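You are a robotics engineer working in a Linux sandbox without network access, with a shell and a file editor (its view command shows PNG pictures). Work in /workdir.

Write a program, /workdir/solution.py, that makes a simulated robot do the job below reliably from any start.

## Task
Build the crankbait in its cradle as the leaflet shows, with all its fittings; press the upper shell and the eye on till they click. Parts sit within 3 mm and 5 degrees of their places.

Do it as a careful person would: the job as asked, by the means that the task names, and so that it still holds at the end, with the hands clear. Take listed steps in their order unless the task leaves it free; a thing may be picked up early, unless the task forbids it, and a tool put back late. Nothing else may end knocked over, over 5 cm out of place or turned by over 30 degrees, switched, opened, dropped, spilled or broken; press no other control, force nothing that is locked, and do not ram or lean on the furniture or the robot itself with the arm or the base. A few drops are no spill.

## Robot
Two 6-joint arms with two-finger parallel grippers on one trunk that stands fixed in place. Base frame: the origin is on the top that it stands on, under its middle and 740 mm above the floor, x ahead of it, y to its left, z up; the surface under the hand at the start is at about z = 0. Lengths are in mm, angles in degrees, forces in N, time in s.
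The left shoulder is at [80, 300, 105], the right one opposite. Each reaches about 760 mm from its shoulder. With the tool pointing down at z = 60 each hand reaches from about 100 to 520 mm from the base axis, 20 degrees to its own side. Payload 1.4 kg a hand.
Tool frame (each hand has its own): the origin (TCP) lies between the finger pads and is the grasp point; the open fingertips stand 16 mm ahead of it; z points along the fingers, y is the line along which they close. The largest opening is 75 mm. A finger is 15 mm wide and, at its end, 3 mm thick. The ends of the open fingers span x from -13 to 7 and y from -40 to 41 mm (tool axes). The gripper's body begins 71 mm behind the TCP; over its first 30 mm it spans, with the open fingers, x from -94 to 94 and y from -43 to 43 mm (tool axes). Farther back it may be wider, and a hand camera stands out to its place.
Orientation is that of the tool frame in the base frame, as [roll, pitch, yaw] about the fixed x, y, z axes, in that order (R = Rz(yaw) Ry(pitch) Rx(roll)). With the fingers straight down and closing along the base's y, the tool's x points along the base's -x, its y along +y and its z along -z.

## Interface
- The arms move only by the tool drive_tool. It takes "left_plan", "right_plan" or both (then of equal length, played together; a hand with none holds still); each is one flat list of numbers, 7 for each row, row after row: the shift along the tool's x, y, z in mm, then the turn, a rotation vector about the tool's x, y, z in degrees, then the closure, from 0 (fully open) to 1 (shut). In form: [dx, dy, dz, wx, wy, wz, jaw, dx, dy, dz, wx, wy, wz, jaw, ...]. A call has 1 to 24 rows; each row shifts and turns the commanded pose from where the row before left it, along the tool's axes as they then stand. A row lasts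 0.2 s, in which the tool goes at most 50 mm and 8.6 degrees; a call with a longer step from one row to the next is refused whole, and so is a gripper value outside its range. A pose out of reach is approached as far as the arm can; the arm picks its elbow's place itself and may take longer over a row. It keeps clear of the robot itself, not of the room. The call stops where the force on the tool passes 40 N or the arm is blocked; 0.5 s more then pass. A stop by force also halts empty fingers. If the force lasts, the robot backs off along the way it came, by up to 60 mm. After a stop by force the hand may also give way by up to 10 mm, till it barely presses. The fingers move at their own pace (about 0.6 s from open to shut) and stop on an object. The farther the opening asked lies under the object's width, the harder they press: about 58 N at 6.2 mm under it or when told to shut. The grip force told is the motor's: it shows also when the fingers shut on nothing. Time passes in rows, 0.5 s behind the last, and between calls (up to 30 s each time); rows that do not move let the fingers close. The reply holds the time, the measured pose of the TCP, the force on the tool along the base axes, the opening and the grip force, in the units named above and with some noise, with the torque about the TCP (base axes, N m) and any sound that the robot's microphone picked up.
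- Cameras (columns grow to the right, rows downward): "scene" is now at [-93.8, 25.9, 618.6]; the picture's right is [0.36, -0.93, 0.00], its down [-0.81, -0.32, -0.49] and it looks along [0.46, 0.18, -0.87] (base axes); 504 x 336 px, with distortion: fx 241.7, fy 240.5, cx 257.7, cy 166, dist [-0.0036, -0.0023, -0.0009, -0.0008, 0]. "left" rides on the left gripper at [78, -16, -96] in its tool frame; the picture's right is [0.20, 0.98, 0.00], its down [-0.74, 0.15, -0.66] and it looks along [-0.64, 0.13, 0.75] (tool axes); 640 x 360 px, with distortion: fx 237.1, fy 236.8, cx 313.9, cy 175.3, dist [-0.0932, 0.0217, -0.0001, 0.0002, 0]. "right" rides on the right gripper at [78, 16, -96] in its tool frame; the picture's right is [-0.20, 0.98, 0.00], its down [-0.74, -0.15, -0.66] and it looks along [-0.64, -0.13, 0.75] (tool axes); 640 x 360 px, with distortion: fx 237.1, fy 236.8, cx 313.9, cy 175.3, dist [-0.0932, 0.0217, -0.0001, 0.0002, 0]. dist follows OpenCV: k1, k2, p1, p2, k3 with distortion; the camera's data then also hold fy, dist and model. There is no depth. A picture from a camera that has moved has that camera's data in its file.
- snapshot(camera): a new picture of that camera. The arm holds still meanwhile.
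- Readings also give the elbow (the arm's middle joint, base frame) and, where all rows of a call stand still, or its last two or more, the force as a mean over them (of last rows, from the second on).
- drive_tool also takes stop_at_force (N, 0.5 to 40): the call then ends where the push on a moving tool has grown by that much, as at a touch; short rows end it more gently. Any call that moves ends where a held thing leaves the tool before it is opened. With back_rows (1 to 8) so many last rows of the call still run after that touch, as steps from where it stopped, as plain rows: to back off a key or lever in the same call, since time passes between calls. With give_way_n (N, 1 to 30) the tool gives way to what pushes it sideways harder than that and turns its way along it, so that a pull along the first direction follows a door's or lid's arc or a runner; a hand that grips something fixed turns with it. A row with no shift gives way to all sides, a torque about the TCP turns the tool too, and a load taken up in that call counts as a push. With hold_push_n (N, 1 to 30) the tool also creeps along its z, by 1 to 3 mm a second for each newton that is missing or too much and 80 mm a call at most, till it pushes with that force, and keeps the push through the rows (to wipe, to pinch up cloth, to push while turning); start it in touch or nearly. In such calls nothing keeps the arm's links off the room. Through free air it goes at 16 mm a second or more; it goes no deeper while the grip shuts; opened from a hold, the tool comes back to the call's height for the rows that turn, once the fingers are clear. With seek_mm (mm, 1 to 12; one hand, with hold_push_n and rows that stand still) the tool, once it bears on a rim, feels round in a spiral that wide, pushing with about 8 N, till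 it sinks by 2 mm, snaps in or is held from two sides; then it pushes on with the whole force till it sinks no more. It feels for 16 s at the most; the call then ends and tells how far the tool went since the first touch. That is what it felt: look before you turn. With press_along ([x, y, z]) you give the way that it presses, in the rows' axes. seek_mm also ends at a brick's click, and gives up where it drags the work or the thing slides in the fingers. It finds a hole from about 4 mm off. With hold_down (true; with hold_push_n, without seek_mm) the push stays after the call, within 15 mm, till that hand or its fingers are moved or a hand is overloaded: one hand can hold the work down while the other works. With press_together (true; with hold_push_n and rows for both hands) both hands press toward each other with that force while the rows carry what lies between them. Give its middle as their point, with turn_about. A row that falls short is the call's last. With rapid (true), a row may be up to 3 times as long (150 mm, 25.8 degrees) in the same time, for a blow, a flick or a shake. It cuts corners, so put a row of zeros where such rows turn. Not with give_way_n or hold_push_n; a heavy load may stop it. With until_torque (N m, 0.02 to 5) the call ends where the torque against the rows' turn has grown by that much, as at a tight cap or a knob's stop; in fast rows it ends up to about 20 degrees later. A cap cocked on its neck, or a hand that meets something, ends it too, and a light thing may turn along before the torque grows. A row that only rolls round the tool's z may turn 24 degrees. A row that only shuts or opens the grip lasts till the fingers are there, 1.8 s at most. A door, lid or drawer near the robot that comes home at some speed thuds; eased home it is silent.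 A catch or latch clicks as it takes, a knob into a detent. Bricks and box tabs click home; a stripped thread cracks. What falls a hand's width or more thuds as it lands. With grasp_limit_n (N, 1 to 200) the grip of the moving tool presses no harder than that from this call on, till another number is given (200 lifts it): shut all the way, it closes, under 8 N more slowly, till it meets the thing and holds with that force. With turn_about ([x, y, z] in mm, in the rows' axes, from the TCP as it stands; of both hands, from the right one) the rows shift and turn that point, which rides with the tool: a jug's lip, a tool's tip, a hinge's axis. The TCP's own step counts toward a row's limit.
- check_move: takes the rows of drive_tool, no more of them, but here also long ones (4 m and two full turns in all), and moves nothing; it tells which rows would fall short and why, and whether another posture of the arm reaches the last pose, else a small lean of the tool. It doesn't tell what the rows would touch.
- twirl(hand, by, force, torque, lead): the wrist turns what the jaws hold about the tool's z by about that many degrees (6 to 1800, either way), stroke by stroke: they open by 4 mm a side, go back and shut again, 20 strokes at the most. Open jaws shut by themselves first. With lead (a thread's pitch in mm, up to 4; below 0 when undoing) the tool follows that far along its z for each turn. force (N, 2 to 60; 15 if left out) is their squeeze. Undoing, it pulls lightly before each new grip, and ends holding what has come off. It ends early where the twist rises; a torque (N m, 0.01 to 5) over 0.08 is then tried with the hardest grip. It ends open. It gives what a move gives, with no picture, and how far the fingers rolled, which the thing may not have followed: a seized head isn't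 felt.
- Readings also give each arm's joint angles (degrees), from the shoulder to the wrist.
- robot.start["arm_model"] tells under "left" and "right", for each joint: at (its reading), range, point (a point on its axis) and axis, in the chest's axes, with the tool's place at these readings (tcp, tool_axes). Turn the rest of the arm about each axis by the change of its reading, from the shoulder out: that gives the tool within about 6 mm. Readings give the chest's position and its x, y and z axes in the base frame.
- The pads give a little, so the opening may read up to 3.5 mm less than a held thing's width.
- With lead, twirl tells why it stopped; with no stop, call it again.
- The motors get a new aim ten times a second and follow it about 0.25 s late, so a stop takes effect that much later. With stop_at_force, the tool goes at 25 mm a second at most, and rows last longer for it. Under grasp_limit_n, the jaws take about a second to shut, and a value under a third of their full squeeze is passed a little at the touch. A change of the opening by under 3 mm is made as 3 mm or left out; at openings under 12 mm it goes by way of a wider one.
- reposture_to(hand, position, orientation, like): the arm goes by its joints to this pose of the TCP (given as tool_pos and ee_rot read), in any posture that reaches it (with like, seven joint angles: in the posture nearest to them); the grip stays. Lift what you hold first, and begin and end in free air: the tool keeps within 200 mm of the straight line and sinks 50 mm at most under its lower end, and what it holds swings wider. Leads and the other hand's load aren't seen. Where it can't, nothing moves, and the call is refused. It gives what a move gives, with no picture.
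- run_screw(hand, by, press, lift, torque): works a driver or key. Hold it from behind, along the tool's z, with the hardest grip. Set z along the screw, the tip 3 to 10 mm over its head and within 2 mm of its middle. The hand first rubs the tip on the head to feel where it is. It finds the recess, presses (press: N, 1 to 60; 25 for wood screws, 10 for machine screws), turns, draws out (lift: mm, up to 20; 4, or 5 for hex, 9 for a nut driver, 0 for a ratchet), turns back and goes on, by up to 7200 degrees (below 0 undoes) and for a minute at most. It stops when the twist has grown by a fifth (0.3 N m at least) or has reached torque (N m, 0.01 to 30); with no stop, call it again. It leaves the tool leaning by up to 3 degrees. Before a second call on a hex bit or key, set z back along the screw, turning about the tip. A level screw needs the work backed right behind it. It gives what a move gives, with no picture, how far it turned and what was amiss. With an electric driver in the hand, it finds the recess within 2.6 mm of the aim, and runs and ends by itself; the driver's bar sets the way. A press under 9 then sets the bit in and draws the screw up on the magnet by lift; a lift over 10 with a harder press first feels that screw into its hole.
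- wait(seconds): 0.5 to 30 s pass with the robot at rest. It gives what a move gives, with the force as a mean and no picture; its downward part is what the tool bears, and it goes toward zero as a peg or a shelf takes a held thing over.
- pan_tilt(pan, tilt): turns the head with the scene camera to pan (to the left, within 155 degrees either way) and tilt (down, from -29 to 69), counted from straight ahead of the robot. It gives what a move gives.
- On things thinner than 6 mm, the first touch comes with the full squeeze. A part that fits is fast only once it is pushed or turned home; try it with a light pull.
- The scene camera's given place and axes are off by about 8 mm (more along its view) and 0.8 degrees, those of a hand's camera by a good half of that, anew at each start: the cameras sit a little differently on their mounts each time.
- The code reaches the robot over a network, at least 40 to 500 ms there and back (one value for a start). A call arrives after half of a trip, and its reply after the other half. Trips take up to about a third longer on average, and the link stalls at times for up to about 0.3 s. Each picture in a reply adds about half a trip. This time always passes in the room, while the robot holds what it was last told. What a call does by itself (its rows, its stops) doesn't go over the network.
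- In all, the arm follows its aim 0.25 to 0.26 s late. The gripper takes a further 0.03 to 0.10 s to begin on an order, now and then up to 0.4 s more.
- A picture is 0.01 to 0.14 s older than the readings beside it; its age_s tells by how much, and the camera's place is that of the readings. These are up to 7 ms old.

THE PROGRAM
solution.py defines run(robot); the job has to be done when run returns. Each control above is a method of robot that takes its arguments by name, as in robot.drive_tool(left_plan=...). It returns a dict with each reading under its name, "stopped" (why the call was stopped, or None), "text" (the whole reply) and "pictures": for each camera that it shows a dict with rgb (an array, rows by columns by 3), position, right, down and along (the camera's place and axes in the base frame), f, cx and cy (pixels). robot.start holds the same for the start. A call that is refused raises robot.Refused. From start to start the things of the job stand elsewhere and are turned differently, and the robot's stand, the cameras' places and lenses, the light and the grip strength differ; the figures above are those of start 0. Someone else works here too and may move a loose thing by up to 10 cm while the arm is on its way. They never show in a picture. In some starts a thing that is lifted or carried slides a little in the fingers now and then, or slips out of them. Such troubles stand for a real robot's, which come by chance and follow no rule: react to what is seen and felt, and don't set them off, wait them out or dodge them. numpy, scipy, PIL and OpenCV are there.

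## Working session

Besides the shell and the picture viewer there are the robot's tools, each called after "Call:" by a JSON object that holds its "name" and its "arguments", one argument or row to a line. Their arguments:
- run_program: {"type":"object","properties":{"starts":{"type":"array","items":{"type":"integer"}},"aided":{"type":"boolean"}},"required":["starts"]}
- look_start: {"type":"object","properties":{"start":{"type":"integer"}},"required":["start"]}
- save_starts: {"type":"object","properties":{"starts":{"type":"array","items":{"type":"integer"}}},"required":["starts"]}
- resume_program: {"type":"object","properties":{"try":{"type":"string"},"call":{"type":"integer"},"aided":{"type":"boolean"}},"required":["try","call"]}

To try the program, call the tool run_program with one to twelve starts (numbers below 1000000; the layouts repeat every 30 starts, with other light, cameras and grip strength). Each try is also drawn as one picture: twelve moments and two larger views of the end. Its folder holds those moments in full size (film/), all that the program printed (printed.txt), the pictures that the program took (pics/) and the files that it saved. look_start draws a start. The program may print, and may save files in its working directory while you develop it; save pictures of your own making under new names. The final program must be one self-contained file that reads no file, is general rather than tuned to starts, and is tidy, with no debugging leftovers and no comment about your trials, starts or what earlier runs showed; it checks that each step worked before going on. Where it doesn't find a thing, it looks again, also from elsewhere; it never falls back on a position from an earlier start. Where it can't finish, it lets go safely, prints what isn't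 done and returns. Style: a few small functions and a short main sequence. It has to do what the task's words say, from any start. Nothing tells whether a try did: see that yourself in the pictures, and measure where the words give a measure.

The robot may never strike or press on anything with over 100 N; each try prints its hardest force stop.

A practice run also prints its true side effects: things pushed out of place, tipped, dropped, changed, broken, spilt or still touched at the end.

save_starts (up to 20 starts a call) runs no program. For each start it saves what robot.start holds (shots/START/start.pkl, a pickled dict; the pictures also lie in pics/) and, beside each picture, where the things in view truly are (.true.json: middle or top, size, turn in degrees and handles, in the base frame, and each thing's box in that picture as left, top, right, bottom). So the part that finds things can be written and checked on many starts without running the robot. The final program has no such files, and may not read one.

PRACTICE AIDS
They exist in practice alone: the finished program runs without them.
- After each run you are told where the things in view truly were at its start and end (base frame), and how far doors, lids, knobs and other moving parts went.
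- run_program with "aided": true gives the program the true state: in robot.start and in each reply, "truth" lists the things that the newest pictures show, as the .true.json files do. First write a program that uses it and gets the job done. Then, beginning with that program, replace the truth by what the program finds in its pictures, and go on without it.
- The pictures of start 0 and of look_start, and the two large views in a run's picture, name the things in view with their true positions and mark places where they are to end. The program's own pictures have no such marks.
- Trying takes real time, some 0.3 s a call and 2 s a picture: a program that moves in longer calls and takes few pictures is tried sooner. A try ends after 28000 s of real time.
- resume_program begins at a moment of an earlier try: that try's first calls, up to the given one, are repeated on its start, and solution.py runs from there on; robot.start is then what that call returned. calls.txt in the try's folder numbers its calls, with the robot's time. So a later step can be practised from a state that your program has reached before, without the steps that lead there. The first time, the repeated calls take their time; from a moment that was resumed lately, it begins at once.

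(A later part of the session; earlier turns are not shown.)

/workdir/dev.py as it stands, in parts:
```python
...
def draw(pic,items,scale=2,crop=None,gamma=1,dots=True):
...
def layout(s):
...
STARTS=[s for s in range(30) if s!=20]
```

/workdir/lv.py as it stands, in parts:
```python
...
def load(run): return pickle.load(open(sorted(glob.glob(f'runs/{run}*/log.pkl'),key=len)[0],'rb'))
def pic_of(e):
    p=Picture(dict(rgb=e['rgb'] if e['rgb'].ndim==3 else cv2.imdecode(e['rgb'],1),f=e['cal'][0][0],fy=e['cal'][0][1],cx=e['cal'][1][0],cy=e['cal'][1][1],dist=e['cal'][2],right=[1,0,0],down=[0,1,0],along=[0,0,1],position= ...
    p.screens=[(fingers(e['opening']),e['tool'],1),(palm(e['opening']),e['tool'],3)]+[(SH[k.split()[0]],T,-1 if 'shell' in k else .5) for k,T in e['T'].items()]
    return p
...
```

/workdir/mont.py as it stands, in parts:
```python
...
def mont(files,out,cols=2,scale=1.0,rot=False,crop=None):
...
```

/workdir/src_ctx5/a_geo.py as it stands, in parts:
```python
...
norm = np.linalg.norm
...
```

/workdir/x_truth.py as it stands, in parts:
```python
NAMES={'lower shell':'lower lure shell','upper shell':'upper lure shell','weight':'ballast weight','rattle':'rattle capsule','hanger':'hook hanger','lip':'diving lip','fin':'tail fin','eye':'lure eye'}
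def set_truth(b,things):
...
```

View /workdir/v/a.png

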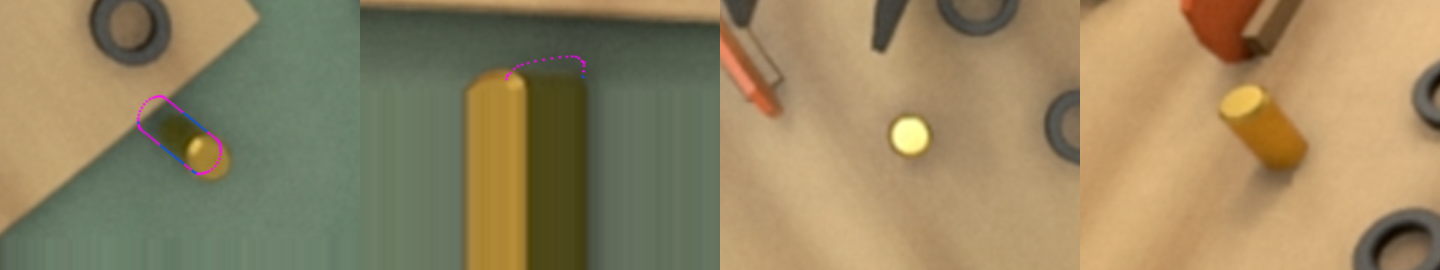

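```bash
cd /workdir && cat > mv.py <<'E'
"""mv.py run... : when things truly moved (other than the part in work)"""
from lv import *
for run in sys.argv[1:]:
    last={}; print(run)
    for e in load(run):
        if e['kind']!='look': continue
        for t in e['truth']:
            if 'yaw' not in t: continue
            mine=t['name']==(NAMES.get(e['tag']) or NAMES.get(e['tag'][:-2])); L=last.setdefault(t['name'],[])
            two=t['name'] in('ballast weight','rattle capsule','hook hanger')
            if not L or (two and len(L)<2 and norm(np.subtract(t['centre'],L[0][1]['centre']))>15): L.append((e['n'],t)); continue
            k=min(range(len(L)),key=lambda k:norm(np.subtract(t['centre'],L[k][1]['centre']))); n,u=L[k]
            if (norm(np.subtract(t['centre'],u['centre']))>2.5 or abs(t['tilt']-u['tilt'])>10) and (not mine or e['where'].startswith(('view','refit'))) and not(mine and norm(np.subtract(t['centre'],u['centre']))<12): print('  #%d..%d'%(n,e['n']),e['tag'],'|',t['name'],u['centre'],u['yaw'],u['tilt'],'->',t['centre'],t['yaw'],t['tilt'])
            L[k]=e['n'],t
E
python3 mv.py 017_start0 017_start1 017_start2 017_start4 017_start5 017_start6 017_start7 | cut -c1-170
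```

```text
017_start0
  #46..52  | lure propeller [380.0, 970.0, 26.0] -90.0 0 -> [317.0, 970.0, 26.0] -90.0 0
  #131..135 weight 1 | leaflet [595.0, 114.0, 133.0] -88.0 0 -> [580.0, 13.0, 133.0] -84.0 0
  #52..197 weight 1 | lure propeller [317.0, 970.0, 26.0] -90.0 0 -> [380.0, 970.0, 26.0] -90.0 0
  #195..201 weight 1 | leaflet [580.0, 13.0, 133.0] -84.0 0 -> [580.0, 5.0, 133.0] -84.0 0
  #201..204 weight 1 | ballast weight [471.0, 11.0, 7.0] 157.0 90 -> [432.0, 26.0, 7.0] 158.0 90
  #201..204 weight 1 | leaflet [580.0, 5.0, 133.0] -84.0 0 -> [568.0, 4.0, 133.0] -81.0 0
  #266..269 weight 1 | leaflet [570.0, 4.0, 133.0] -81.0 0 -> [563.0, 4.0, 133.0] -79.0 0
  #297..299 weight 1 | leaflet [563.0, 4.0, 133.0] -79.0 0 -> [566.0, 7.0, 133.0] -80.0 0
  #420..422 weight 2 | rattle capsule [368.0, -96.0, 22.0] -30.0 0 -> [357.0, -104.0, 22.0] -29.0 0
  #420..422 weight 2 | hook hanger [303.0, -32.0, 23.0] -91.0 0 -> [290.0, -41.0, 23.0] -89.0 0
  #420..422 weight 2 | ballast weight [432.0, 26.0, 7.0] 158.0 90 -> [408.0, 35.0, 7.0] -23.0 90
  #420..422 weight 2 | rattle capsule [345.0, -185.0, 22.0] -15.0 0 -> [336.0, -194.0, 22.0] -14.0 0
  #420..422 weight 2 | hook hanger [302.0, -81.0, 23.0] -91.0 0 -> [291.0, -91.0, 23.0] -89.0 0
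  #420..422 weight 2 | diving lip [371.0, -48.0, 26.0] -91.0 0 -> [357.0, -56.0, 26.0] -89.0 6
  #420..422 weight 2 | tail fin [303.0, -148.0, 23.0] -91.0 0 -> [293.0, -157.0, 23.0] -89.0 0
  #420..422 weight 2 | lure eye [373.0, -144.0, 22.0] -91.0 0 -> [363.0, -151.0, 22.0] -89.0 0
  #420..422 weight 2 | lure fittings board [364.0, -99.0, 11.0] -91.0 0 -> [352.0, -107.0, 11.0] -89.0 0
  #420..422 weight 2 | leaflet [566.0, 7.0, 133.0] -80.0 0 -> [584.0, -99.0, 134.0] -69.0 1
  #422..424 weight 2 | hook hanger [290.0, -41.0, 23.0] -89.0 0 -> [288.0, -43.0, 23.0] -89.0 0
  #422..424 weight 2 | ballast weight [408.0, 35.0, 7.0] -23.0 90 -> [394.0, 41.0, 7.0] 157.0 90
  #422..424 weight 2 | hook hanger [291.0, -91.0, 23.0] -89.0 0 -> [289.0, -93.0, 23.0] -89.0 0
  #422..424 weight 2 | diving lip [357.0, -56.0, 26.0] -89.0 6 -> [354.0, -57.0, 26.0] -89.0 7
  #422..424 weight 2 | lure eye [363.0, -151.0, 22.0] -89.0 0 -> [361.0, -153.0, 22.0] -89.0 0
  #422..424 weight 2 | leaflet [584.0, -99.0, 134.0] -69.0 1 -> [555.0, -191.0, 157.0] -72.0 20
  #424..427 weight 2 | rattle capsule [334.0, -195.0, 22.0] -13.0 0 -> [347.0, -157.0, 18.0] 42.0 90
  #424..427 weight 2 | diving lip [354.0, -57.0, 26.0] -89.0 7 -> [352.0, -55.0, 26.0] -89.0 19
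  #424..427 weight 2 | tail fin [292.0, -159.0, 23.0] -89.0 0 -> [289.0, -158.0, 23.0] -97.0 0
  #424..427 weight 2 | leaflet [555.0, -191.0, 157.0] -72.0 20 -> [345.0, -250.0, 41.0] -73.0 120
  #427..429 weight 2 | diving lip [352.0, -55.0, 26.0] -89.0 19 -> [358.0, -56.0, 27.0] -90.0 14
  #427..429 weight 2 | leaflet [345.0, -250.0, 41.0] -73.0 120 -> [352.0, -269.0, 40.0] -84.0 120
  #429..431 weight 2 | diving lip [358.0, -56.0, 27.0] -90.0 14 -> [354.0, -54.0, 26.0] -89.0 9
  #429..431 weight 2 | leaflet [352.0, -269.0, 40.0] -84.0 120 -> [242.0, -272.0, 40.0] -85.0 120
  #431..433 weight 2 | diving lip [354.0, -54.0, 26.0] -89.0 9 -> [358.0, -54.0, 27.0] -90.0 13
  #431..433 weight 2 | leaflet [242.0, -272.0, 40.0] -85.0 120 -> [259.0, -268.0, 40.0] -90.0 120
017_start1
  #45..45  | lure propeller [317.0, 770.0, 26.0] -90.0 0 -> [380.0, 770.0, 26.0] -90.0 0
  #170..174 weight 2 | ballast weight [342.0, -86.0, 26.0] -115.0 1 -> [322.0, -77.0, 23.0] 128.0 180
  #174..174 weight 2 | ballast weight [322.0, -77.0, 23.0] 128.0 180 -> [342.0, -86.0, 23.0] -115.0 0
  #174..176 weight 2 | ballast weight [342.0, -86.0, 23.0] -115.0 0 -> [322.0, -77.0, 23.0] 128.0 180
  #176..176 weight 2 | ballast weight [322.0, -77.0, 23.0] 128.0 180 -> [342.0, -86.0, 23.0] -115.0 0
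  #176..178 rattle 1 | ballast weight [342.0, -86.0, 23.0] -115.0 0 -> [322.0, -77.0, 23.0] 128.0 180
  #178..178 rattle 1 | ballast weight [322.0, -77.0, 23.0] 128.0 180 -> [342.0, -86.0, 23.0] -115.0 0
  #178..180 rattle 1 | ballast weight [342.0, -86.0, 23.0] -115.0 0 -> [322.0, -77.0, 23.0] 128.0 180
  #180..180 rattle 1 | ballast weight [322.0, -77.0, 23.0] 128.0 180 -> [342.0, -86.0, 23.0] -115.0 0
  #180..183 rattle 1 | ballast weight [342.0, -86.0, 23.0] -115.0 0 -> [322.0, -77.0, 23.0] 128.0 180
  #183..183 rattle 1 | ballast weight [322.0, -77.0, 23.0] 128.0 180 -> [342.0, -86.0, 23.0] -115.0 0
  #183..186 rattle 1 | ballast weight [342.0, -86.0, 23.0] -115.0 0 -> [322.0, -77.0, 23.0] 128.0 180
  #186..186 rattle 1 | ballast weight [322.0, -77.0, 23.0] 128.0 180 -> [342.0, -86.0, 23.0] -115.0 0
  #186..188 rattle 1 | ballast weight [342.0, -86.0, 23.0] -115.0 0 -> [322.0, -77.0, 23.0] 128.0 180
  #188..188 rattle 1 | ballast weight [322.0, -77.0, 23.0] 128.0 180 -> [342.0, -86.0, 23.0] -115.0 0
  #188..191 rattle 1 | ballast weight [342.0, -86.0, 23.0] -115.0 0 -> [322.0, -77.0, 23.0] 128.0 180
  #191..191 rattle 1 | ballast weight [322.0, -77.0, 23.0] 128.0 180 -> [342.0, -86.0, 23.0] -115.0 0
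  #191..193 rattle 1 | ballast weight [342.0, -86.0, 23.0] -115.0 0 -> [322.0, -77.0, 23.0] 128.0 180
  #193..193 rattle 1 | ballast weight [322.0, -77.0, 23.0] 128.0 180 -> [342.0, -86.0, 23.0] -115.0 0
  #193..200 rattle 1 | ballast weight [342.0, -86.0, 23.0] -115.0 0 -> [322.0, -77.0, 23.0] 128.0 180
  #200..200 rattle 1 | ballast weight [322.0, -77.0, 23.0] 128.0 180 -> [342.0, -86.0, 23.0] -115.0 0
  #200..202 rattle 1 | ballast weight [342.0, -86.0, 23.0] -115.0 0 -> [322.0, -77.0, 23.0] 128.0 180
  #202..202 rattle 1 | ballast weight [322.0, -77.0, 23.0] 128.0 180 -> [342.0, -86.0, 23.0] -115.0 0
  #202..205 rattle 1 | ballast weight [342.0, -86.0, 23.0] -115.0 0 -> [322.0, -77.0, 23.0] 128.0 180
  #205..205 rattle 1 | ballast weight [322.0, -77.0, 23.0] 128.0 180 -> [342.0, -86.0, 23.0] -115.0 0
  #205..207 rattle 1 | ballast weight [342.0, -86.0, 23.0] -115.0 0 -> [322.0, -77.0, 23.0] 128.0 180
  #207..207 rattle 1 | ballast weight [322.0, -77.0, 23.0] 128.0 180 -> [342.0, -86.0, 23.0] -115.0 0
  #207..214 rattle 1 | ballast weight [342.0, -86.0, 23.0] -115.0 0 -> [322.0, -77.0, 23.0] 128.0 180
  #214..214 rattle 1 | ballast weight [322.0, -77.0, 23.0] 128.0 180 -> [342.0, -86.0, 23.0] -115.0 0
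  #214..216 rattle 1 | ballast weight [342.0, -86.0, 23.0] -115.0 0 -> [322.0, -77.0, 23.0] 128.0 180
  #216..216 rattle 1 | ballast weight [322.0, -77.0, 23.0] 128.0 180 -> [342.0, -86.0, 23.0] -115.0 0
  #216..219 rattle 1 | ballast weight [342.0, -86.0, 23.0] -115.0 0 -> [322.0, -77.0, 23.0] 128.0 180
  #219..219 rattle 1 | ballast weight [322.0, -77.0, 23.0] 128.0 180 -> [342.0, -86.0, 23.0] -115.0 0
  #219..221 rattle 1 | ballast weight [342.0, -86.0, 23.0] -115.0 0 -> [322.0, -77.0, 23.0] 128.0 180
  #221..221 rattle 1 | ballast weight [322.0, -77.0, 23.0] 128.0 180 -> [342.0, -86.0, 23.0] -115.0 0
  #221..228 rattle 1 | ballast weight [342.0, -86.0, 23.0] -115.0 0 -> [322.0, -77.0, 23.0] 128.0 180
  #228..228 rattle 1 | ballast weight [322.0, -77.0, 23.0] 128.0 180 -> [342.0, -86.0, 23.0] -115.0 0
  #228..230 rattle 1 | ballast weight [342.0, -86.0, 23.0] -115.0 0 -> [322.0, -77.0, 23.0] 128.0 180
  #230..230 rattle 1 | ballast weight [322.0, -77.0, 23.0] 128.0 180 -> [342.0, -86.0, 23.0] -115.0 0
  #230..233 rattle 1 | ballast weight [342.0, -86.0, 23.0] -115.0 0 -> [322.0, -77.0, 23.0] 128.0 180
  #233..233 rattle 1 | ballast weight [322.0, -77.0, 23.0] 128.0 180 -> [342.0, -86.0, 23.0] -115.0 0
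  #233..235 rattle 1 | ballast weight [342.0, -86.0, 23.0] -115.0 0 -> [322.0, -77.0, 23.0] 128.0 180
  #235..235 rattle 1 | ballast weight [322.0, -77.0, 23.0] 128.0 180 -> [342.0, -86.0, 23.0] -115.0 0
  #235..242 rattle 1 | ballast weight [342.0, -86.0, 23.0] -115.0 0 -> [322.0, -77.0, 23.0] 128.0 180
  #242..242 rattle 1 | ballast weight [322.0, -77.0, 23.0] 128.0 180 -> [342.0, -86.0, 23.0] -115.0 0
  #242..244 rattle 1 | ballast weight [342.0, -86.0, 23.0] -115.0 0 -> [322.0, -77.0, 23.0] 128.0 180
  #244..244 rattle 1 | ballast weight [322.0, -77.0, 23.0] 128.0 180 -> [342.0, -86.0, 23.0] -115.0 0
  #244..247 rattle 1 | ballast weight [342.0, -86.0, 23.0] -115.0 0 -> [322.0, -77.0, 23.0] 128.0 180
  #247..247 rattle 1 | ballast weight [322.0, -77.0, 23.0] 128.0 180 -> [342.0, -86.0, 23.0] -115.0 0
  #247..249 rattle 1 | ballast weight [342.0, -86.0, 23.0] -115.0 0 -> [322.0, -77.0, 23.0] 128.0 180
  #249..249 rattle 1 | ballast weight [322.0, -77.0, 23.0] 128.0 180 -> [342.0, -86.0, 23.0] -115.0 0
  #249..256 rattle 1 | ballast weight [342.0, -86.0, 23.0] -115.0 0 -> [322.0, -77.0, 23.0] 128.0 180
  #256..256 rattle 1 | ballast weight [322.0, -77.0, 23.0] 128.0 180 -> [342.0, -86.0, 23.0] -115.0 0
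  #256..258 rattle 1 | ballast weight [342.0, -86.0, 23.0] -115.0 0 -> [322.0, -77.0, 23.0] 128.0 180
  #258..258 rattle 1 | ballast weight [322.0, -77.0, 23.0] 128.0 180 -> [342.0, -86.0, 23.0] -115.0 0
  #258..261 rattle 1 | ballast weight [342.0, -86.0, 23.0] -115.0 0 -> [322.0, -77.0, 23.0] 128.0 180
  #261..261 rattle 1 | ballast weight [322.0, -77.0, 23.0] 128.0 180 -> [342.0, -86.0, 23.0] -115.0 0
  #261..263 rattle 1 | ballast weight [342.0, -86.0, 23.0] -115.0 0 -> [322.0, -77.0, 23.0] 128.0 180
  #263..263 rattle 1 | ballast weight [322.0, -77.0, 23.0] 128.0 180 -> [342.0, -86.0, 23.0] -115.0 0
  #263..271 rattle 1 | ballast weight [342.0, -86.0, 23.0] -115.0 0 -> [322.0, -77.0, 23.0] 128.0 180
  #271..271 rattle 1 | ballast weight [322.0, -77.0, 23.0] 128.0 180 -> [342.0, -86.0, 23.0] -115.0 0
  #271..273 rattle 1 | ballast weight [342.0, -86.0, 23.0] -115.0 0 -> [322.0, -77.0, 23.0] 128.0 180
  #273..273 rattle 1 | ballast weight [322.0, -77.0, 23.0] 128.0 180 -> [342.0, -86.0, 23.0] -115.0 0
  #273..276 rattle 1 | ballast weight [342.0, -86.0, 23.0] -115.0 0 -> [322.0, -77.0, 23.0] 128.0 180
  #276..276 rattle 1 | ballast weight [322.0, -77.0, 23.0] 128.0 180 -> [342.0, -86.0, 23.0] -115.0 0
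  #276..278 rattle 1 | ballast weight [342.0, -86.0, 23.0] -115.0 0 -> [322.0, -77.0, 23.0] 128.0 180
  #278..278 rattle 1 | ballast weight [322.0, -77.0, 23.0] 128.0 180 -> [342.0, -86.0, 23.0] -115.0 0
  #278..286 rattle 1 | ballast weight [342.0, -86.0, 23.0] -115.0 0 -> [322.0, -77.0, 23.0] 128.0 180
  #286..286 rattle 1 | ballast weight [322.0, -77.0, 23.0] 128.0 180 -> [342.0, -86.0, 23.0] -115.0 0
  #286..288 rattle 1 | ballast weight [342.0, -86.0, 23.0] -115.0 0 -> [322.0, -77.0, 23.0] 128.0 180
  #288..288 rattle 1 | ballast weight [322.0, -77.0, 23.0] 128.0 180 -> [342.0, -86.0, 23.0] -115.0 0
  #288..291 rattle 1 | ballast weight [342.0, -86.0, 23.0] -115.0 0 -> [322.0, -77.0, 23.0] 128.0 180
  #291..291 rattle 1 | ballast weight [322.0, -77.0, 23.0] 128.0 180 -> [342.0, -86.0, 23.0] -115.0 0
  #291..293 rattle 1 | ballast weight [342.0, -86.0, 23.0] -115.0 0 -> [322.0, -77.0, 23.0] 128.0 180
  #293..293 rattle 1 | ballast weight [322.0, -77.0, 23.0] 128.0 180 -> [342.0, -86.0, 23.0] -115.0 0
  #293..300 rattle 1 | ballast weight [342.0, -86.0, 23.0] -115.0 0 -> [322.0, -77.0, 23.0] 128.0 180
  #300..300 rattle 1 | ballast weight [322.0, -77.0, 23.0] 128.0 180 -> [342.0, -86.0, 23.0] -115.0 0
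  #300..302 rattle 1 | ballast weight [342.0, -86.0, 23.0] -115.0 0 -> [322.0, -77.0, 23.0] 128.0 180
  #302..302 rattle 1 | ballast weight [322.0, -77.0, 23.0] 128.0 180 -> [342.0, -86.0, 23.0] -115.0 0
  #302..305 rattle 1 | ballast weight [342.0, -86.0, 23.0] -115.0 0 -> [322.0, -77.0, 23.0] 128.0 180
  #305..305 rattle 1 | ballast weight [322.0, -77.0, 23.0] 128.0 180 -> [342.0, -86.0, 23.0] -115.0 0
  #305..307 rattle 1 | ballast weight [342.0, -86.0, 23.0] -115.0 0 -> [322.0, -77.0, 23.0] 128.0 180
  #307..307 rattle 1 | ballast weight [322.0, -77.0, 23.0] 128.0 180 -> [342.0, -86.0, 23.0] -115.0 0
  #307..314 rattle 1 | ballast weight [342.0, -86.0, 23.0] -115.0 0 -> [322.0, -77.0, 23.0] 128.0 180
  #314..314 rattle 1 | ballast weight [322.0, -77.0, 23.0] 128.0 180 -> [342.0, -86.0, 23.0] -115.0 0
  #314..316 rattle 1 | ballast weight [342.0, -86.0, 23.0] -115.0 0 -> [322.0, -77.0, 23.0] 128.0 180
  #316..316 rattle 1 | ballast weight [322.0, -77.0, 23.0] 128.0 180 -> [342.0, -86.0, 23.0] -115.0 0
  #316..319 rattle 1 | ballast weight [342.0, -86.0, 23.0] -115.0 0 -> [322.0, -77.0, 23.0] 128.0 180
  #319..319 rattle 1 | ballast weight [322.0, -77.0, 23.0] 128.0 180 -> [342.0, -86.0, 23.0] -115.0 0
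  #319..321 rattle 1 | ballast weight [342.0, -86.0, 23.0] -115.0 0 -> [322.0, -77.0, 23.0] 128.0 180
  #321..321 rattle 1 | ballast weight [322.0, -77.0, 23.0] 128.0 180 -> [342.0, -86.0, 23.0] -115.0 0
  #321..329 rattle 1 | ballast weight [342.0, -86.0, 23.0] -115.0 0 -> [322.0, -77.0, 23.0] 128.0 180
  #329..329 rattle 1 | ballast weight [322.0, -77.0, 23.0] 128.0 180 -> [342.0, -86.0, 23.0] -115.0 0
  #329..331 rattle 1 | ballast weight [342.0, -86.0, 23.0] -115.0 0 -> [322.0, -77.0, 23.0] 128.0 180
  #331..331 rattle 1 | ballast weight [322.0, -77.0, 23.0] 128.0 180 -> [342.0, -86.0, 23.0] -115.0 0
  #331..334 rattle 1 | ballast weight [342.0, -86.0, 23.0] -115.0 0 -> [322.0, -77.0, 23.0] 128.0 180
  #334..334 rattle 1 | ballast weight [322.0, -77.0, 23.0] 128.0 180 -> [342.0, -86.0, 23.0] -115.0 0
  #334..336 rattle 1 | ballast weight [342.0, -86.0, 23.0] -115.0 0 -> [322.0, -77.0, 23.0] 128.0 180
  #336..336 rattle 1 | ballast weight [322.0, -77.0, 23.0] 128.0 180 -> [342.0, -86.0, 23.0] -115.0 0
017_start2
017_start4
  #407..411 weight 2 | ballast weight [248.0, 215.0, 23.0] 107.0 0 -> [270.0, 218.0, 23.0] -5.0 0
  #411..411 weight 2 | ballast weight [270.0, 218.0, 23.0] -5.0 0 -> [248.0, 215.0, 23.0] 107.0 0
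  #411..413 weight 2 | ballast weight [248.0, 215.0, 23.0] 107.0 0 -> [270.0, 218.0, 23.0] -5.0 0
  #413..413 weight 2 | ballast weight [270.0, 218.0, 23.0] -5.0 0 -> [248.0, 215.0, 23.0] 107.0 0
  #413..416 rattle 1 | ballast weight [248.0, 215.0, 23.0] 107.0 0 -> [270.0, 218.0, 23.0] -5.0 0
  #416..416 rattle 1 | ballast weight [270.0, 218.0, 23.0] -5.0 0 -> [248.0, 215.0, 23.0] 107.0 0
  #416..418 rattle 1 | ballast weight [248.0, 215.0, 23.0] 107.0 0 -> [270.0, 218.0, 23.0] -5.0 0
  #418..418 rattle 1 | ballast weight [270.0, 218.0, 23.0] -5.0 0 -> [248.0, 215.0, 23.0] 107.0 0
  #418..420 rattle 1 | ballast weight [248.0, 215.0, 23.0] 107.0 0 -> [270.0, 218.0, 23.0] -5.0 0
  #420..420 rattle 1 | ballast weight [270.0, 218.0, 23.0] -5.0 0 -> [248.0, 215.0, 23.0] 107.0 0
  #420..422 rattle 1 | ballast weight [248.0, 215.0, 23.0] 107.0 0 -> [270.0, 218.0, 23.0] -5.0 0
  #422..422 rattle 1 | ballast weight [270.0, 218.0, 23.0] -5.0 0 -> [248.0, 215.0, 23.0] 107.0 0
  #422..424 rattle 1 | ballast weight [248.0, 215.0, 23.0] 107.0 0 -> [270.0, 218.0, 23.0] -5.0 0
  #424..424 rattle 1 | ballast weight [270.0, 218.0, 23.0] -5.0 0 -> [248.0, 215.0, 23.0] 107.0 0
  #424..426 rattle 1 | ballast weight [248.0, 215.0, 23.0] 107.0 0 -> [270.0, 218.0, 23.0] -5.0 0
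  #426..426 rattle 1 | ballast weight [270.0, 218.0, 23.0] -5.0 0 -> [248.0, 215.0, 23.0] 107.0 0
  #426..428 rattle 1 | ballast weight [248.0, 215.0, 23.0] 107.0 0 -> [270.0, 218.0, 23.0] -5.0 0
< truncated lines 155-620 >
....0, 670.0, 26.0] -90.0 0 -> [380.0, 670.0, 26.0] -90.0 0
  #132..134 weight 2 | lure propeller [380.0, 670.0, 26.0] -90.0 0 -> [317.0, 670.0, 26.0] -90.0 0
  #134..134 weight 2 | lure propeller [317.0, 670.0, 26.0] -90.0 0 -> [380.0, 670.0, 26.0] -90.0 0
  #134..136 weight 2 | lure propeller [380.0, 670.0, 26.0] -90.0 0 -> [317.0, 670.0, 26.0] -90.0 0
  #136..136 weight 2 | lure propeller [317.0, 670.0, 26.0] -90.0 0 -> [380.0, 670.0, 26.0] -90.0 0
  #136..138 weight 2 | lure propeller [380.0, 670.0, 26.0] -90.0 0 -> [317.0, 670.0, 26.0] -90.0 0
  #138..138 weight 2 | lure propeller [317.0, 670.0, 26.0] -90.0 0 -> [380.0, 670.0, 26.0] -90.0 0
  #138..141 weight 2 | lure propeller [380.0, 670.0, 26.0] -90.0 0 -> [317.0, 670.0, 26.0] -90.0 0
  #141..141 weight 2 | lure propeller [317.0, 670.0, 26.0] -90.0 0 -> [380.0, 670.0, 26.0] -90.0 0
  #141..143 weight 2 | lure propeller [380.0, 670.0, 26.0] -90.0 0 -> [317.0, 670.0, 26.0] -90.0 0
  #143..143 weight 2 | lure propeller [317.0, 670.0, 26.0] -90.0 0 -> [380.0, 670.0, 26.0] -90.0 0
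  #143..145 weight 2 | lure propeller [380.0, 670.0, 26.0] -90.0 0 -> [317.0, 670.0, 26.0] -90.0 0
  #145..145 weight 2 | lure propeller [317.0, 670.0, 26.0] -90.0 0 -> [380.0, 670.0, 26.0] -90.0 0
  #145..147 weight 2 | lure propeller [380.0, 670.0, 26.0] -90.0 0 -> [317.0, 670.0, 26.0] -90.0 0
  #147..147 weight 2 | lure propeller [317.0, 670.0, 26.0] -90.0 0 -> [380.0, 670.0, 26.0] -90.0 0
  #147..151 weight 2 | lure propeller [380.0, 670.0, 26.0] -90.0 0 -> [317.0, 670.0, 26.0] -90.0 0
  #151..151 weight 2 | lure propeller [317.0, 670.0, 26.0] -90.0 0 -> [380.0, 670.0, 26.0] -90.0 0
  #153..155 weight 2 | lure propeller [380.0, 670.0, 26.0] -90.0 0 -> [317.0, 670.0, 26.0] -90.0 0
  #155..155 weight 2 | lure propeller [317.0, 670.0, 26.0] -90.0 0 -> [380.0, 670.0, 26.0] -90.0 0
  #157..157 weight 2 | lure propeller [380.0, 670.0, 26.0] -90.0 0 -> [317.0, 670.0, 26.0] -90.0 0
  #149..157 weight 2 | leaflet [598.0, -223.0, 133.0] -90.0 0 -> [634.0, 865.0, 133.0] -90.0 0
  #157..162 weight 2 | leaflet [634.0, 865.0, 133.0] -90.0 0 -> [598.0, -223.0, 133.0] -90.0 0
  #164..164 weight 2 | lure propeller [317.0, 670.0, 26.0] -90.0 0 -> [380.0, 670.0, 26.0] -90.0 0
  #164..166 weight 2 | lure propeller [380.0, 670.0, 26.0] -90.0 0 -> [317.0, 670.0, 26.0] -90.0 0
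  #166..166 weight 2 | lure propeller [317.0, 670.0, 26.0] -90.0 0 -> [380.0, 670.0, 26.0] -90.0 0
  #166..168 weight 2 | lure propeller [380.0, 670.0, 26.0] -90.0 0 -> [317.0, 670.0, 26.0] -90.0 0
  #174..174 weight 2 | lure propeller [317.0, 670.0, 26.0] -90.0 0 -> [380.0, 670.0, 26.0] -90.0 0
  #174..176 weight 2 | lure propeller [380.0, 670.0, 26.0] -90.0 0 -> [317.0, 670.0, 26.0] -90.0 0
  #176..176 weight 2 | lure propeller [317.0, 670.0, 26.0] -90.0 0 -> [380.0, 670.0, 26.0] -90.0 0
  #176..183 weight 2 | lure propeller [380.0, 670.0, 26.0] -90.0 0 -> [317.0, 670.0, 26.0] -90.0 0
  #183..183 weight 2 | lure propeller [317.0, 670.0, 26.0] -90.0 0 -> [380.0, 670.0, 26.0] -90.0 0
  #183..191 weight 2 | lure propeller [380.0, 670.0, 26.0] -90.0 0 -> [317.0, 670.0, 26.0] -90.0 0
  #191..191 weight 2 | lure propeller [317.0, 670.0, 26.0] -90.0 0 -> [380.0, 670.0, 26.0] -90.0 0
  #191..193 weight 2 | lure propeller [380.0, 670.0, 26.0] -90.0 0 -> [317.0, 670.0, 26.0] -90.0 0
  #193..193 weight 2 | lure propeller [317.0, 670.0, 26.0] -90.0 0 -> [380.0, 670.0, 26.0] -90.0 0
  #193..195 weight 2 | lure propeller [380.0, 670.0, 26.0] -90.0 0 -> [317.0, 670.0, 26.0] -90.0 0
  #195..195 weight 2 | lure propeller [317.0, 670.0, 26.0] -90.0 0 -> [380.0, 670.0, 26.0] -90.0 0
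  #195..197 weight 2 | lure propeller [380.0, 670.0, 26.0] -90.0 0 -> [317.0, 670.0, 26.0] -90.0 0
  #197..197 weight 2 | lure propeller [317.0, 670.0, 26.0] -90.0 0 -> [380.0, 670.0, 26.0] -90.0 0
  #197..199 weight 2 | lure propeller [380.0, 670.0, 26.0] -90.0 0 -> [317.0, 670.0, 26.0] -90.0 0
  #199..199 weight 2 | lure propeller [317.0, 670.0, 26.0] -90.0 0 -> [380.0, 670.0, 26.0] -90.0 0
  #199..202 weight 2 | lure propeller [380.0, 670.0, 26.0] -90.0 0 -> [317.0, 670.0, 26.0] -90.0 0
  #202..202 weight 2 | lure propeller [317.0, 670.0, 26.0] -90.0 0 -> [380.0, 670.0, 26.0] -90.0 0
  #204..204 weight 2 | lure propeller [380.0, 670.0, 26.0] -90.0 0 -> [317.0, 670.0, 26.0] -90.0 0
  #197..204 weight 2 | leaflet [598.0, -223.0, 133.0] -90.0 0 -> [634.0, 865.0, 133.0] -90.0 0
  #204..208 weight 2 | leaflet [634.0, 865.0, 133.0] -90.0 0 -> [598.0, -223.0, 133.0] -90.0 0
  #210..210 weight 2 | lure propeller [317.0, 670.0, 26.0] -90.0 0 -> [380.0, 670.0, 26.0] -90.0 0
  #210..215 weight 2 | lure propeller [380.0, 670.0, 26.0] -90.0 0 -> [317.0, 670.0, 26.0] -90.0 0
  #215..215 weight 2 | lure propeller [317.0, 670.0, 26.0] -90.0 0 -> [380.0, 670.0, 26.0] -90.0 0
  #215..219 weight 2 | lure propeller [380.0, 670.0, 26.0] -90.0 0 -> [317.0, 670.0, 26.0] -90.0 0
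  #219..219 weight 2 | lure propeller [317.0, 670.0, 26.0] -90.0 0 -> [380.0, 670.0, 26.0] -90.0 0
  #219..224 weight 2 | lure propeller [380.0, 670.0, 26.0] -90.0 0 -> [317.0, 670.0, 26.0] -90.0 0
  #224..224 weight 2 | lure propeller [317.0, 670.0, 26.0] -90.0 0 -> [380.0, 670.0, 26.0] -90.0 0
  #224..226 weight 2 | lure propeller [380.0, 670.0, 26.0] -90.0 0 -> [317.0, 670.0, 26.0] -90.0 0
  #226..226 weight 2 | lure propeller [317.0, 670.0, 26.0] -90.0 0 -> [380.0, 670.0, 26.0] -90.0 0
  #226..228 weight 2 | lure propeller [380.0, 670.0, 26.0] -90.0 0 -> [317.0, 670.0, 26.0] -90.0 0
  #228..228 weight 2 | lure propeller [317.0, 670.0, 26.0] -90.0 0 -> [380.0, 670.0, 26.0] -90.0 0
  #228..230 weight 2 | lure propeller [380.0, 670.0, 26.0] -90.0 0 -> [317.0, 670.0, 26.0] -90.0 0
  #230..230 weight 2 | lure propeller [317.0, 670.0, 26.0] -90.0 0 -> [380.0, 670.0, 26.0] -90.0 0
  #234..234 weight 2 | lure propeller [380.0, 670.0, 26.0] -90.0 0 -> [317.0, 670.0, 26.0] -90.0 0
  #234..236 weight 2 | lure propeller [317.0, 670.0, 26.0] -90.0 0 -> [380.0, 670.0, 26.0] -90.0 0
  #238..238 weight 2 | lure propeller [380.0, 670.0, 26.0] -90.0 0 -> [317.0, 670.0, 26.0] -90.0 0
  #255..257 weight 2 | lure propeller [317.0, 670.0, 26.0] -90.0 0 -> [380.0, 670.0, 26.0] -90.0 0
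  #257..266 weight 2 | lure propeller [380.0, 670.0, 26.0] -90.0 0 -> [317.0, 670.0, 26.0] -90.0 0
  #266..266 weight 2 | lure propeller [317.0, 670.0, 26.0] -90.0 0 -> [380.0, 670.0, 26.0] -90.0 0
  #266..268 weight 2 | lure propeller [380.0, 670.0, 26.0] -90.0 0 -> [317.0, 670.0, 26.0] -90.0 0
  #268..268 weight 2 | lure propeller [317.0, 670.0, 26.0] -90.0 0 -> [380.0, 670.0, 26.0] -90.0 0
  #268..272 weight 2 | lure propeller [380.0, 670.0, 26.0] -90.0 0 -> [317.0, 670.0, 26.0] -90.0 0
  #272..272 weight 2 | lure propeller [317.0, 670.0, 26.0] -90.0 0 -> [380.0, 670.0, 26.0] -90.0 0
  #272..281 weight 2 | lure propeller [380.0, 670.0, 26.0] -90.0 0 -> [317.0, 670.0, 26.0] -90.0 0
  #281..281 weight 2 | lure propeller [317.0, 670.0, 26.0] -90.0 0 -> [380.0, 670.0, 26.0] -90.0 0
  #281..284 weight 2 | lure propeller [380.0, 670.0, 26.0] -90.0 0 -> [317.0, 670.0, 26.0] -90.0 0
  #284..284 weight 2 | lure propeller [317.0, 670.0, 26.0] -90.0 0 -> [380.0, 670.0, 26.0] -90.0 0
  #284..286 weight 2 | lure propeller [380.0, 670.0, 26.0] -90.0 0 -> [317.0, 670.0, 26.0] -90.0 0
  #286..286 weight 2 | lure propeller [317.0, 670.0, 26.0] -90.0 0 -> [380.0, 670.0, 26.0] -90.0 0
  #286..288 weight 2 | lure propeller [380.0, 670.0, 26.0] -90.0 0 -> [317.0, 670.0, 26.0] -90.0 0
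  #288..288 weight 2 | lure propeller [317.0, 670.0, 26.0] -90.0 0 -> [380.0, 670.0, 26.0] -90.0 0
  #290..290 weight 2 | lure propeller [380.0, 670.0, 26.0] -90.0 0 -> [317.0, 670.0, 26.0] -90.0 0
  #281..290 weight 2 | leaflet [598.0, -223.0, 133.0] -90.0 0 -> [634.0, 865.0, 133.0] -90.0 0
  #290..292 weight 2 | leaflet [634.0, 865.0, 133.0] -90.0 0 -> [598.0, -223.0, 133.0] -90.0 0
  #325..325 weight 2 | lure propeller [317.0, 670.0, 26.0] -90.0 0 -> [380.0, 670.0, 26.0] -90.0 0
  #327..327 weight 2 | lure propeller [380.0, 670.0, 26.0] -90.0 0 -> [317.0, 670.0, 26.0] -90.0 0
  #316..327 weight 2 | leaflet [598.0, -223.0, 133.0] -90.0 0 -> [634.0, 865.0, 133.0] -90.0 0
  #327..331 weight 2 | leaflet [634.0, 865.0, 133.0] -90.0 0 -> [598.0, -223.0, 133.0] -90.0 0
  #333..333 weight 2 | lure propeller [317.0, 670.0, 26.0] -90.0 0 -> [380.0, 670.0, 26.0] -90.0 0
  #339..339 weight 2 | lure propeller [380.0, 670.0, 26.0] -90.0 0 -> [317.0, 670.0, 26.0] -90.0 0
  #335..339 weight 2 | leaflet [598.0, -223.0, 133.0] -90.0 0 -> [634.0, 865.0, 133.0] -90.0 0
  #339..342 weight 2 | lure propeller [317.0, 670.0, 26.0] -90.0 0 -> [380.0, 670.0, 26.0] -90.0 0
  #342..342 weight 2 | lure propeller [380.0, 670.0, 26.0] -90.0 0 -> [317.0, 670.0, 26.0] -90.0 0
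  #342..345 weight 2 | lure propeller [317.0, 670.0, 26.0] -90.0 0 -> [380.0, 670.0, 26.0] -90.0 0
  #345..345 weight 2 | lure propeller [380.0, 670.0, 26.0] -90.0 0 -> [317.0, 670.0, 26.0] -90.0 0
  #345..348 weight 2 | lure propeller [317.0, 670.0, 26.0] -90.0 0 -> [380.0, 670.0, 26.0] -90.0 0
  #348..348 weight 2 | lure propeller [380.0, 670.0, 26.0] -90.0 0 -> [317.0, 670.0, 26.0] -90.0 0
  #348..351 weight 2 | leaflet [634.0, 865.0, 133.0] -90.0 0 -> [598.0, -223.0, 133.0] -90.0 0
  #351..351 weight 2 | lure propeller [317.0, 670.0, 26.0] -90.0 0 -> [380.0, 670.0, 26.0] -90.0 0
  #351..355 weight 2 | lure propeller [380.0, 670.0, 26.0] -90.0 0 -> [317.0, 670.0, 26.0] -90.0 0
  #355..355 weight 2 | lure propeller [317.0, 670.0, 26.0] -90.0 0 -> [380.0, 670.0, 26.0] -90.0 0
  #355..366 weight 2 | lure propeller [380.0, 670.0, 26.0] -90.0 0 -> [317.0, 670.0, 26.0] -90.0 0
  #366..366 weight 2 | lure propeller [317.0, 670.0, 26.0] -90.0 0 -> [380.0, 670.0, 26.0] -90.0 0
  #366..376 weight 2 | lure propeller [380.0, 670.0, 26.0] -90.0 0 -> [317.0, 670.0, 26.0] -90.0 0
  #384..384 weight 2 | lure propeller [317.0, 670.0, 26.0] -90.0 0 -> [380.0, 670.0, 26.0] -90.0 0
  #384..386 weight 2 | lure propeller [380.0, 670.0, 26.0] -90.0 0 -> [317.0, 670.0, 26.0] -90.0 0
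  #398..398 weight 2 | lure propeller [317.0, 670.0, 26.0] -90.0 0 -> [380.0, 670.0, 26.0] -90.0 0
  #398..402 weight 2 | lure propeller [380.0, 670.0, 26.0] -90.0 0 -> [317.0, 670.0, 26.0] -90.0 0
  #402..402 weight 2 | lure propeller [317.0, 670.0, 26.0] -90.0 0 -> [380.0, 670.0, 26.0] -90.0 0
  #402..404 weight 2 | lure propeller [380.0, 670.0, 26.0] -90.0 0 -> [317.0, 670.0, 26.0] -90.0 0
  #406..406 weight 2 | lure propeller [317.0, 670.0, 26.0] -90.0 0 -> [380.0, 670.0, 26.0] -90.0 0
  #406..408 weight 2 | lure propeller [380.0, 670.0, 26.0] -90.0 0 -> [317.0, 670.0, 26.0] -90.0 0
  #408..408 weight 2 | lure propeller [317.0, 670.0, 26.0] -90.0 0 -> [380.0, 670.0, 26.0] -90.0 0
  #408..412 weight 2 | lure propeller [380.0, 670.0, 26.0] -90.0 0 -> [317.0, 670.0, 26.0] -90.0 0
  #412..412 weight 2 | lure propeller [317.0, 670.0, 26.0] -90.0 0 -> [380.0, 670.0, 26.0] -90.0 0
  #412..414 weight 2 | lure propeller [380.0, 670.0, 26.0] -90.0 0 -> [317.0, 670.0, 26.0] -90.0 0
  #414..414 weight 2 | lure propeller [317.0, 670.0, 26.0] -90.0 0 -> [380.0, 670.0, 26.0] -90.0 0
  #414..418 weight 2 | lure propeller [380.0, 670.0, 26.0] -90.0 0 -> [317.0, 670.0, 26.0] -90.0 0
  #418..418 weight 2 | lure propeller [317.0, 670.0, 26.0] -90.0 0 -> [380.0, 670.0, 26.0] -90.0 0
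  #418..420 weight 2 | lure propeller [380.0, 670.0, 26.0] -90.0 0 -> [317.0, 670.0, 26.0] -90.0 0
  #420..420 weight 2 | lure propeller [317.0, 670.0, 26.0] -90.0 0 -> [380.0, 670.0, 26.0] -90.0 0
  #426..426 weight 2 | lure propeller [380.0, 670.0, 26.0] -90.0 0 -> [317.0, 670.0, 26.0] -90.0 0
  #429..429 weight 2 | lure propeller [317.0, 670.0, 26.0] -90.0 0 -> [380.0, 670.0, 26.0] -90.0 0
  #429..433 weight 2 | lure propeller [380.0, 670.0, 26.0] -90.0 0 -> [317.0, 670.0, 26.0] -90.0 0
  #433..433 weight 2 | lure propeller [317.0, 670.0, 26.0] -90.0 0 -> [380.0, 670.0, 26.0] -90.0 0
  #433..438 weight 2 | lure propeller [380.0, 670.0, 26.0] -90.0 0 -> [317.0, 670.0, 26.0] -90.0 0
  #438..438 weight 2 | lure propeller [317.0, 670.0, 26.0] -90.0 0 -> [380.0, 670.0, 26.0] -90.0 0
  #438..440 weight 2 | lure propeller [380.0, 670.0, 26.0] -90.0 0 -> [317.0, 670.0, 26.0] -90.0 0
  #440..440 weight 2 | lure propeller [317.0, 670.0, 26.0] -90.0 0 -> [380.0, 670.0, 26.0] -90.0 0
  #440..442 weight 2 | lure propeller [380.0, 670.0, 26.0] -90.0 0 -> [317.0, 670.0, 26.0] -90.0 0
  #442..442 weight 2 | lure propeller [317.0, 670.0, 26.0] -90.0 0 -> [380.0, 670.0, 26.0] -90.0 0
  #442..444 weight 2 | lure propeller [380.0, 670.0, 26.0] -90.0 0 -> [317.0, 670.0, 26.0] -90.0 0
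  #444..444 weight 2 | lure propeller [317.0, 670.0, 26.0] -90.0 0 -> [380.0, 670.0, 26.0] -90.0 0
  #444..446 weight 2 | lure propeller [380.0, 670.0, 26.0] -90.0 0 -> [317.0, 670.0, 26.0] -90.0 0
  #446..446 weight 2 | lure propeller [317.0, 670.0, 26.0] -90.0 0 -> [380.0, 670.0, 26.0] -90.0 0
  #446..448 weight 2 | lure propeller [380.0, 670.0, 26.0] -90.0 0 -> [317.0, 670.0, 26.0] -90.0 0
  #448..448 weight 2 | lure propeller [317.0, 670.0, 26.0] -90.0 0 -> [380.0, 670.0, 26.0] -90.0 0
  #448..450 weight 2 | lure propeller [380.0, 670.0, 26.0] -90.0 0 -> [317.0, 670.0, 26.0] -90.0 0
  #450..450 weight 2 | lure propeller [317.0, 670.0, 26.0] -90.0 0 -> [380.0, 670.0, 26.0] -90.0 0
  #450..452 weight 2 | lure propeller [380.0, 670.0, 26.0] -90.0 0 -> [317.0, 670.0, 26.0] -90.0 0
  #452..452 weight 2 | lure propeller [317.0, 670.0, 26.0] -90.0 0 -> [380.0, 670.0, 26.0] -90.0 0
  #452..468 weight 2 | lure propeller [380.0, 670.0, 26.0] -90.0 0 -> [317.0, 670.0, 26.0] -90.0 0
017_start7
  #50..52  | lure propeller [267.0, 920.0, 26.0] -90.0 0 -> [330.0, 920.0, 26.0] -90.0 0
  #52..52  | lure propeller [330.0, 920.0, 26.0] -90.0 0 -> [267.0, 920.0, 26.0] -90.0 0
  #52..58  | lure propeller [267.0, 920.0, 26.0] -90.0 0 -> [330.0, 920.0, 26.0] -90.0 0
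  #58..58  | lure propeller [330.0, 920.0, 26.0] -90.0 0 -> [267.0, 920.0, 26.0] -90.0 0
  #62..62 lower shell | lure propeller [267.0, 920.0, 26.0] -90.0 0 -> [330.0, 920.0, 26.0] -90.0 0
  #64..64 lower shell | lure propeller [330.0, 920.0, 26.0] -90.0 0 -> [267.0, 920.0, 26.0] -90.0 0
  #64..67 lower shell | lure propeller [267.0, 920.0, 26.0] -90.0 0 -> [330.0, 920.0, 26.0] -90.0 0
  #67..67 lower shell | lure propeller [330.0, 920.0, 26.0] -90.0 0 -> [267.0, 920.0, 26.0] -90.0 0
  #67..69 lower shell | lure propeller [267.0, 920.0, 26.0] -90.0 0 -> [330.0, 920.0, 26.0] -90.0 0
  #69..69 lower shell | lure propeller [330.0, 920.0, 26.0] -90.0 0 -> [267.0, 920.0, 26.0] -90.0 0
  #69..73 lower shell | lure propeller [267.0, 920.0, 26.0] -90.0 0 -> [330.0, 920.0, 26.0] -90.0 0
  #73..73 lower shell | lure propeller [330.0, 920.0, 26.0] -90.0 0 -> [267.0, 920.0, 26.0] -90.0 0
  #73..75 lower shell | lure propeller [267.0, 920.0, 26.0] -90.0 0 -> [330.0, 920.0, 26.0] -90.0 0
  #75..75 lower shell | lure propeller [330.0, 920.0, 26.0] -90.0 0 -> [267.0, 920.0, 26.0] -90.0 0
```

```bash
cd /workdir && python3 - <<'E' | cut -c1-230 | head -40
from lv import *
L=load('017_start0')
for e in L:
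    if e['kind']=='look':
        t=[t for t in e['truth'] if t['name']=='leaflet']
        if t and e['n']<30: print(t); break
for e in L:
    if e['kind']=='drive_tool' and (129<=e['n']<=135 or 199<=e['n']<=204 or 418<=e['n']<=424):
        s='left' if 'left_plan' in e['kw'] else 'right'; r=e['r']; print(e['n'],s,len(e['kw'][s+'_plan'])//7,r[s+'_tool_pos'],r[s+'_ee_rot'],r[s+'_joint angles'],r[s+'_contact_force'])
for st in STARTS: print(st,[(t['centre'][:2],t['yaw']) for t in layout(st).get('leaflet',[]) if t['centre'][1]<700],end='; ') if st%10<9 else print()
E
python3 - <<'E'
from lv import *
L=load('017_start0'); E=[e for e in L if e['kind']=='look' and e['n'] in (131,135)]
mont([draw(pic_of(e),[],1) for e in E]+[cv2.resize(cv2.imread('start0/pics/000_scene.png'),(640,427))[:360]],'v/a.png',3)
E
```

```text
[{'name': 'leaflet', 'centre': [595.0, 114.0, 133.0], 'size': [420.0, 193.0, 265.0], 'yaw': -88.0, 'tilt': 0, 'foot_top_z': [0.0, 265.0]}]
130 left 15 [267.3, 304.0, 128.2] [178.4, -16.1, -77.0] [-25.4, -11.5, 0.0, 118.5, 78.2, 74.6, 76.7] [-0.8, -0.9, -1.0]
132 left 10 [495.1, 584.9, 126.5] [-176.2, -24.7, -35.2] [-45.0, 50.4, 0.0, 39.8, 81.2, 66.5, 102.4] [-4.0, -5.3, -2.2]
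134 left 11 [528.8, 200.5, 142.0] [178.9, -24.8, -77.0] [-1.1, 41.1, 0.0, 52.5, 82.1, 65.5, 102.7] [1.2, 1.3, -0.2]
200 left 21 [518.9, 205.6, 152.6] [-179.5, -25.3, -77.8] [-1.8, 36.8, 0.0, 57.5, 80.2, 65.3, 101.8] [-4.3, 0.0, -1.4]
202 left 14 [182.7, 344.7, 200.7] [178.1, 28.9, -161.5] [-17.2, -43.2, 0.0, 114.7, 79.6, 92.5, 1.1] [0.0, -0.8, 0.7]
203 right 22 [294.1, -282.2, 180.7] [-175.0, -28.8, -50.6] [34.1, -22.9, 0.0, 120.0, 74.4, 118.0, -98.8] [-0.1, -1.4, 0.5]
419 left 8 [522.6, 329.2, 154.1] [-179.0, -24.6, -62.9] [-17.0, 35.3, 0.0, 59.4, 79.6, 66.0, 101.6] [-4.6, -2.3, -1.7]
421 left 8 [443.9, 69.5, 57.8] [179.8, -17.0, -105.7] [19.3, 38.0, 0.0, 73.8, 67.3, 73.0, 93.7] [4.5, 0.9, 0.4]
423 left 6 [431.1, 56.7, 52.1] [177.2, 11.6, -137.4] [32.3, 43.5, 0.0, 60.1, 76.1, 101.9, 75.2] [0.8, 0.7, 0.2]
0 [([595.0, 114.0], -88.0)]; 1 [([619.0, -95.0], -87.0)]; 2 [([605.0, 64.0], -87.0)]; 3 [([614.0, -121.0], -91.0)]; 4 [([606.0, 225.0], -89.0)]; 5 [([606.0, 213.0], -89.0)]; 6 [([598.0, -223.0], -90.0)]; 7 [([578.0, 119.0], -89.0)
10 [([576.0, 220.0], -90.0)]; 11 [([621.0, 170.0], -92.0)]; 12 [([621.0, 186.0], -90.0)]; 13 [([614.0, 199.0], -88.0)]; 14 [([573.0, 168.0], -89.0)]; 15 [([625.0, 147.0], -92.0)]; 16 [([605.0, 81.0], -88.0)]; 17 [([617.0, -136.0],
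21 [([587.0, 164.0], -81.0)]; 22 [([577.0, 270.0], -90.0)]; 23 [([624.0, 192.0], -92.0)]; 24 [([527.0, 71.0], -89.0)]; 25 [([604.0, 122.0], -91.0)]; 26 [([580.0, 179.0], -91.0)]; 27 [([625.0, 103.0], -90.0)]; 28 [([626.0, 170.0], 
```

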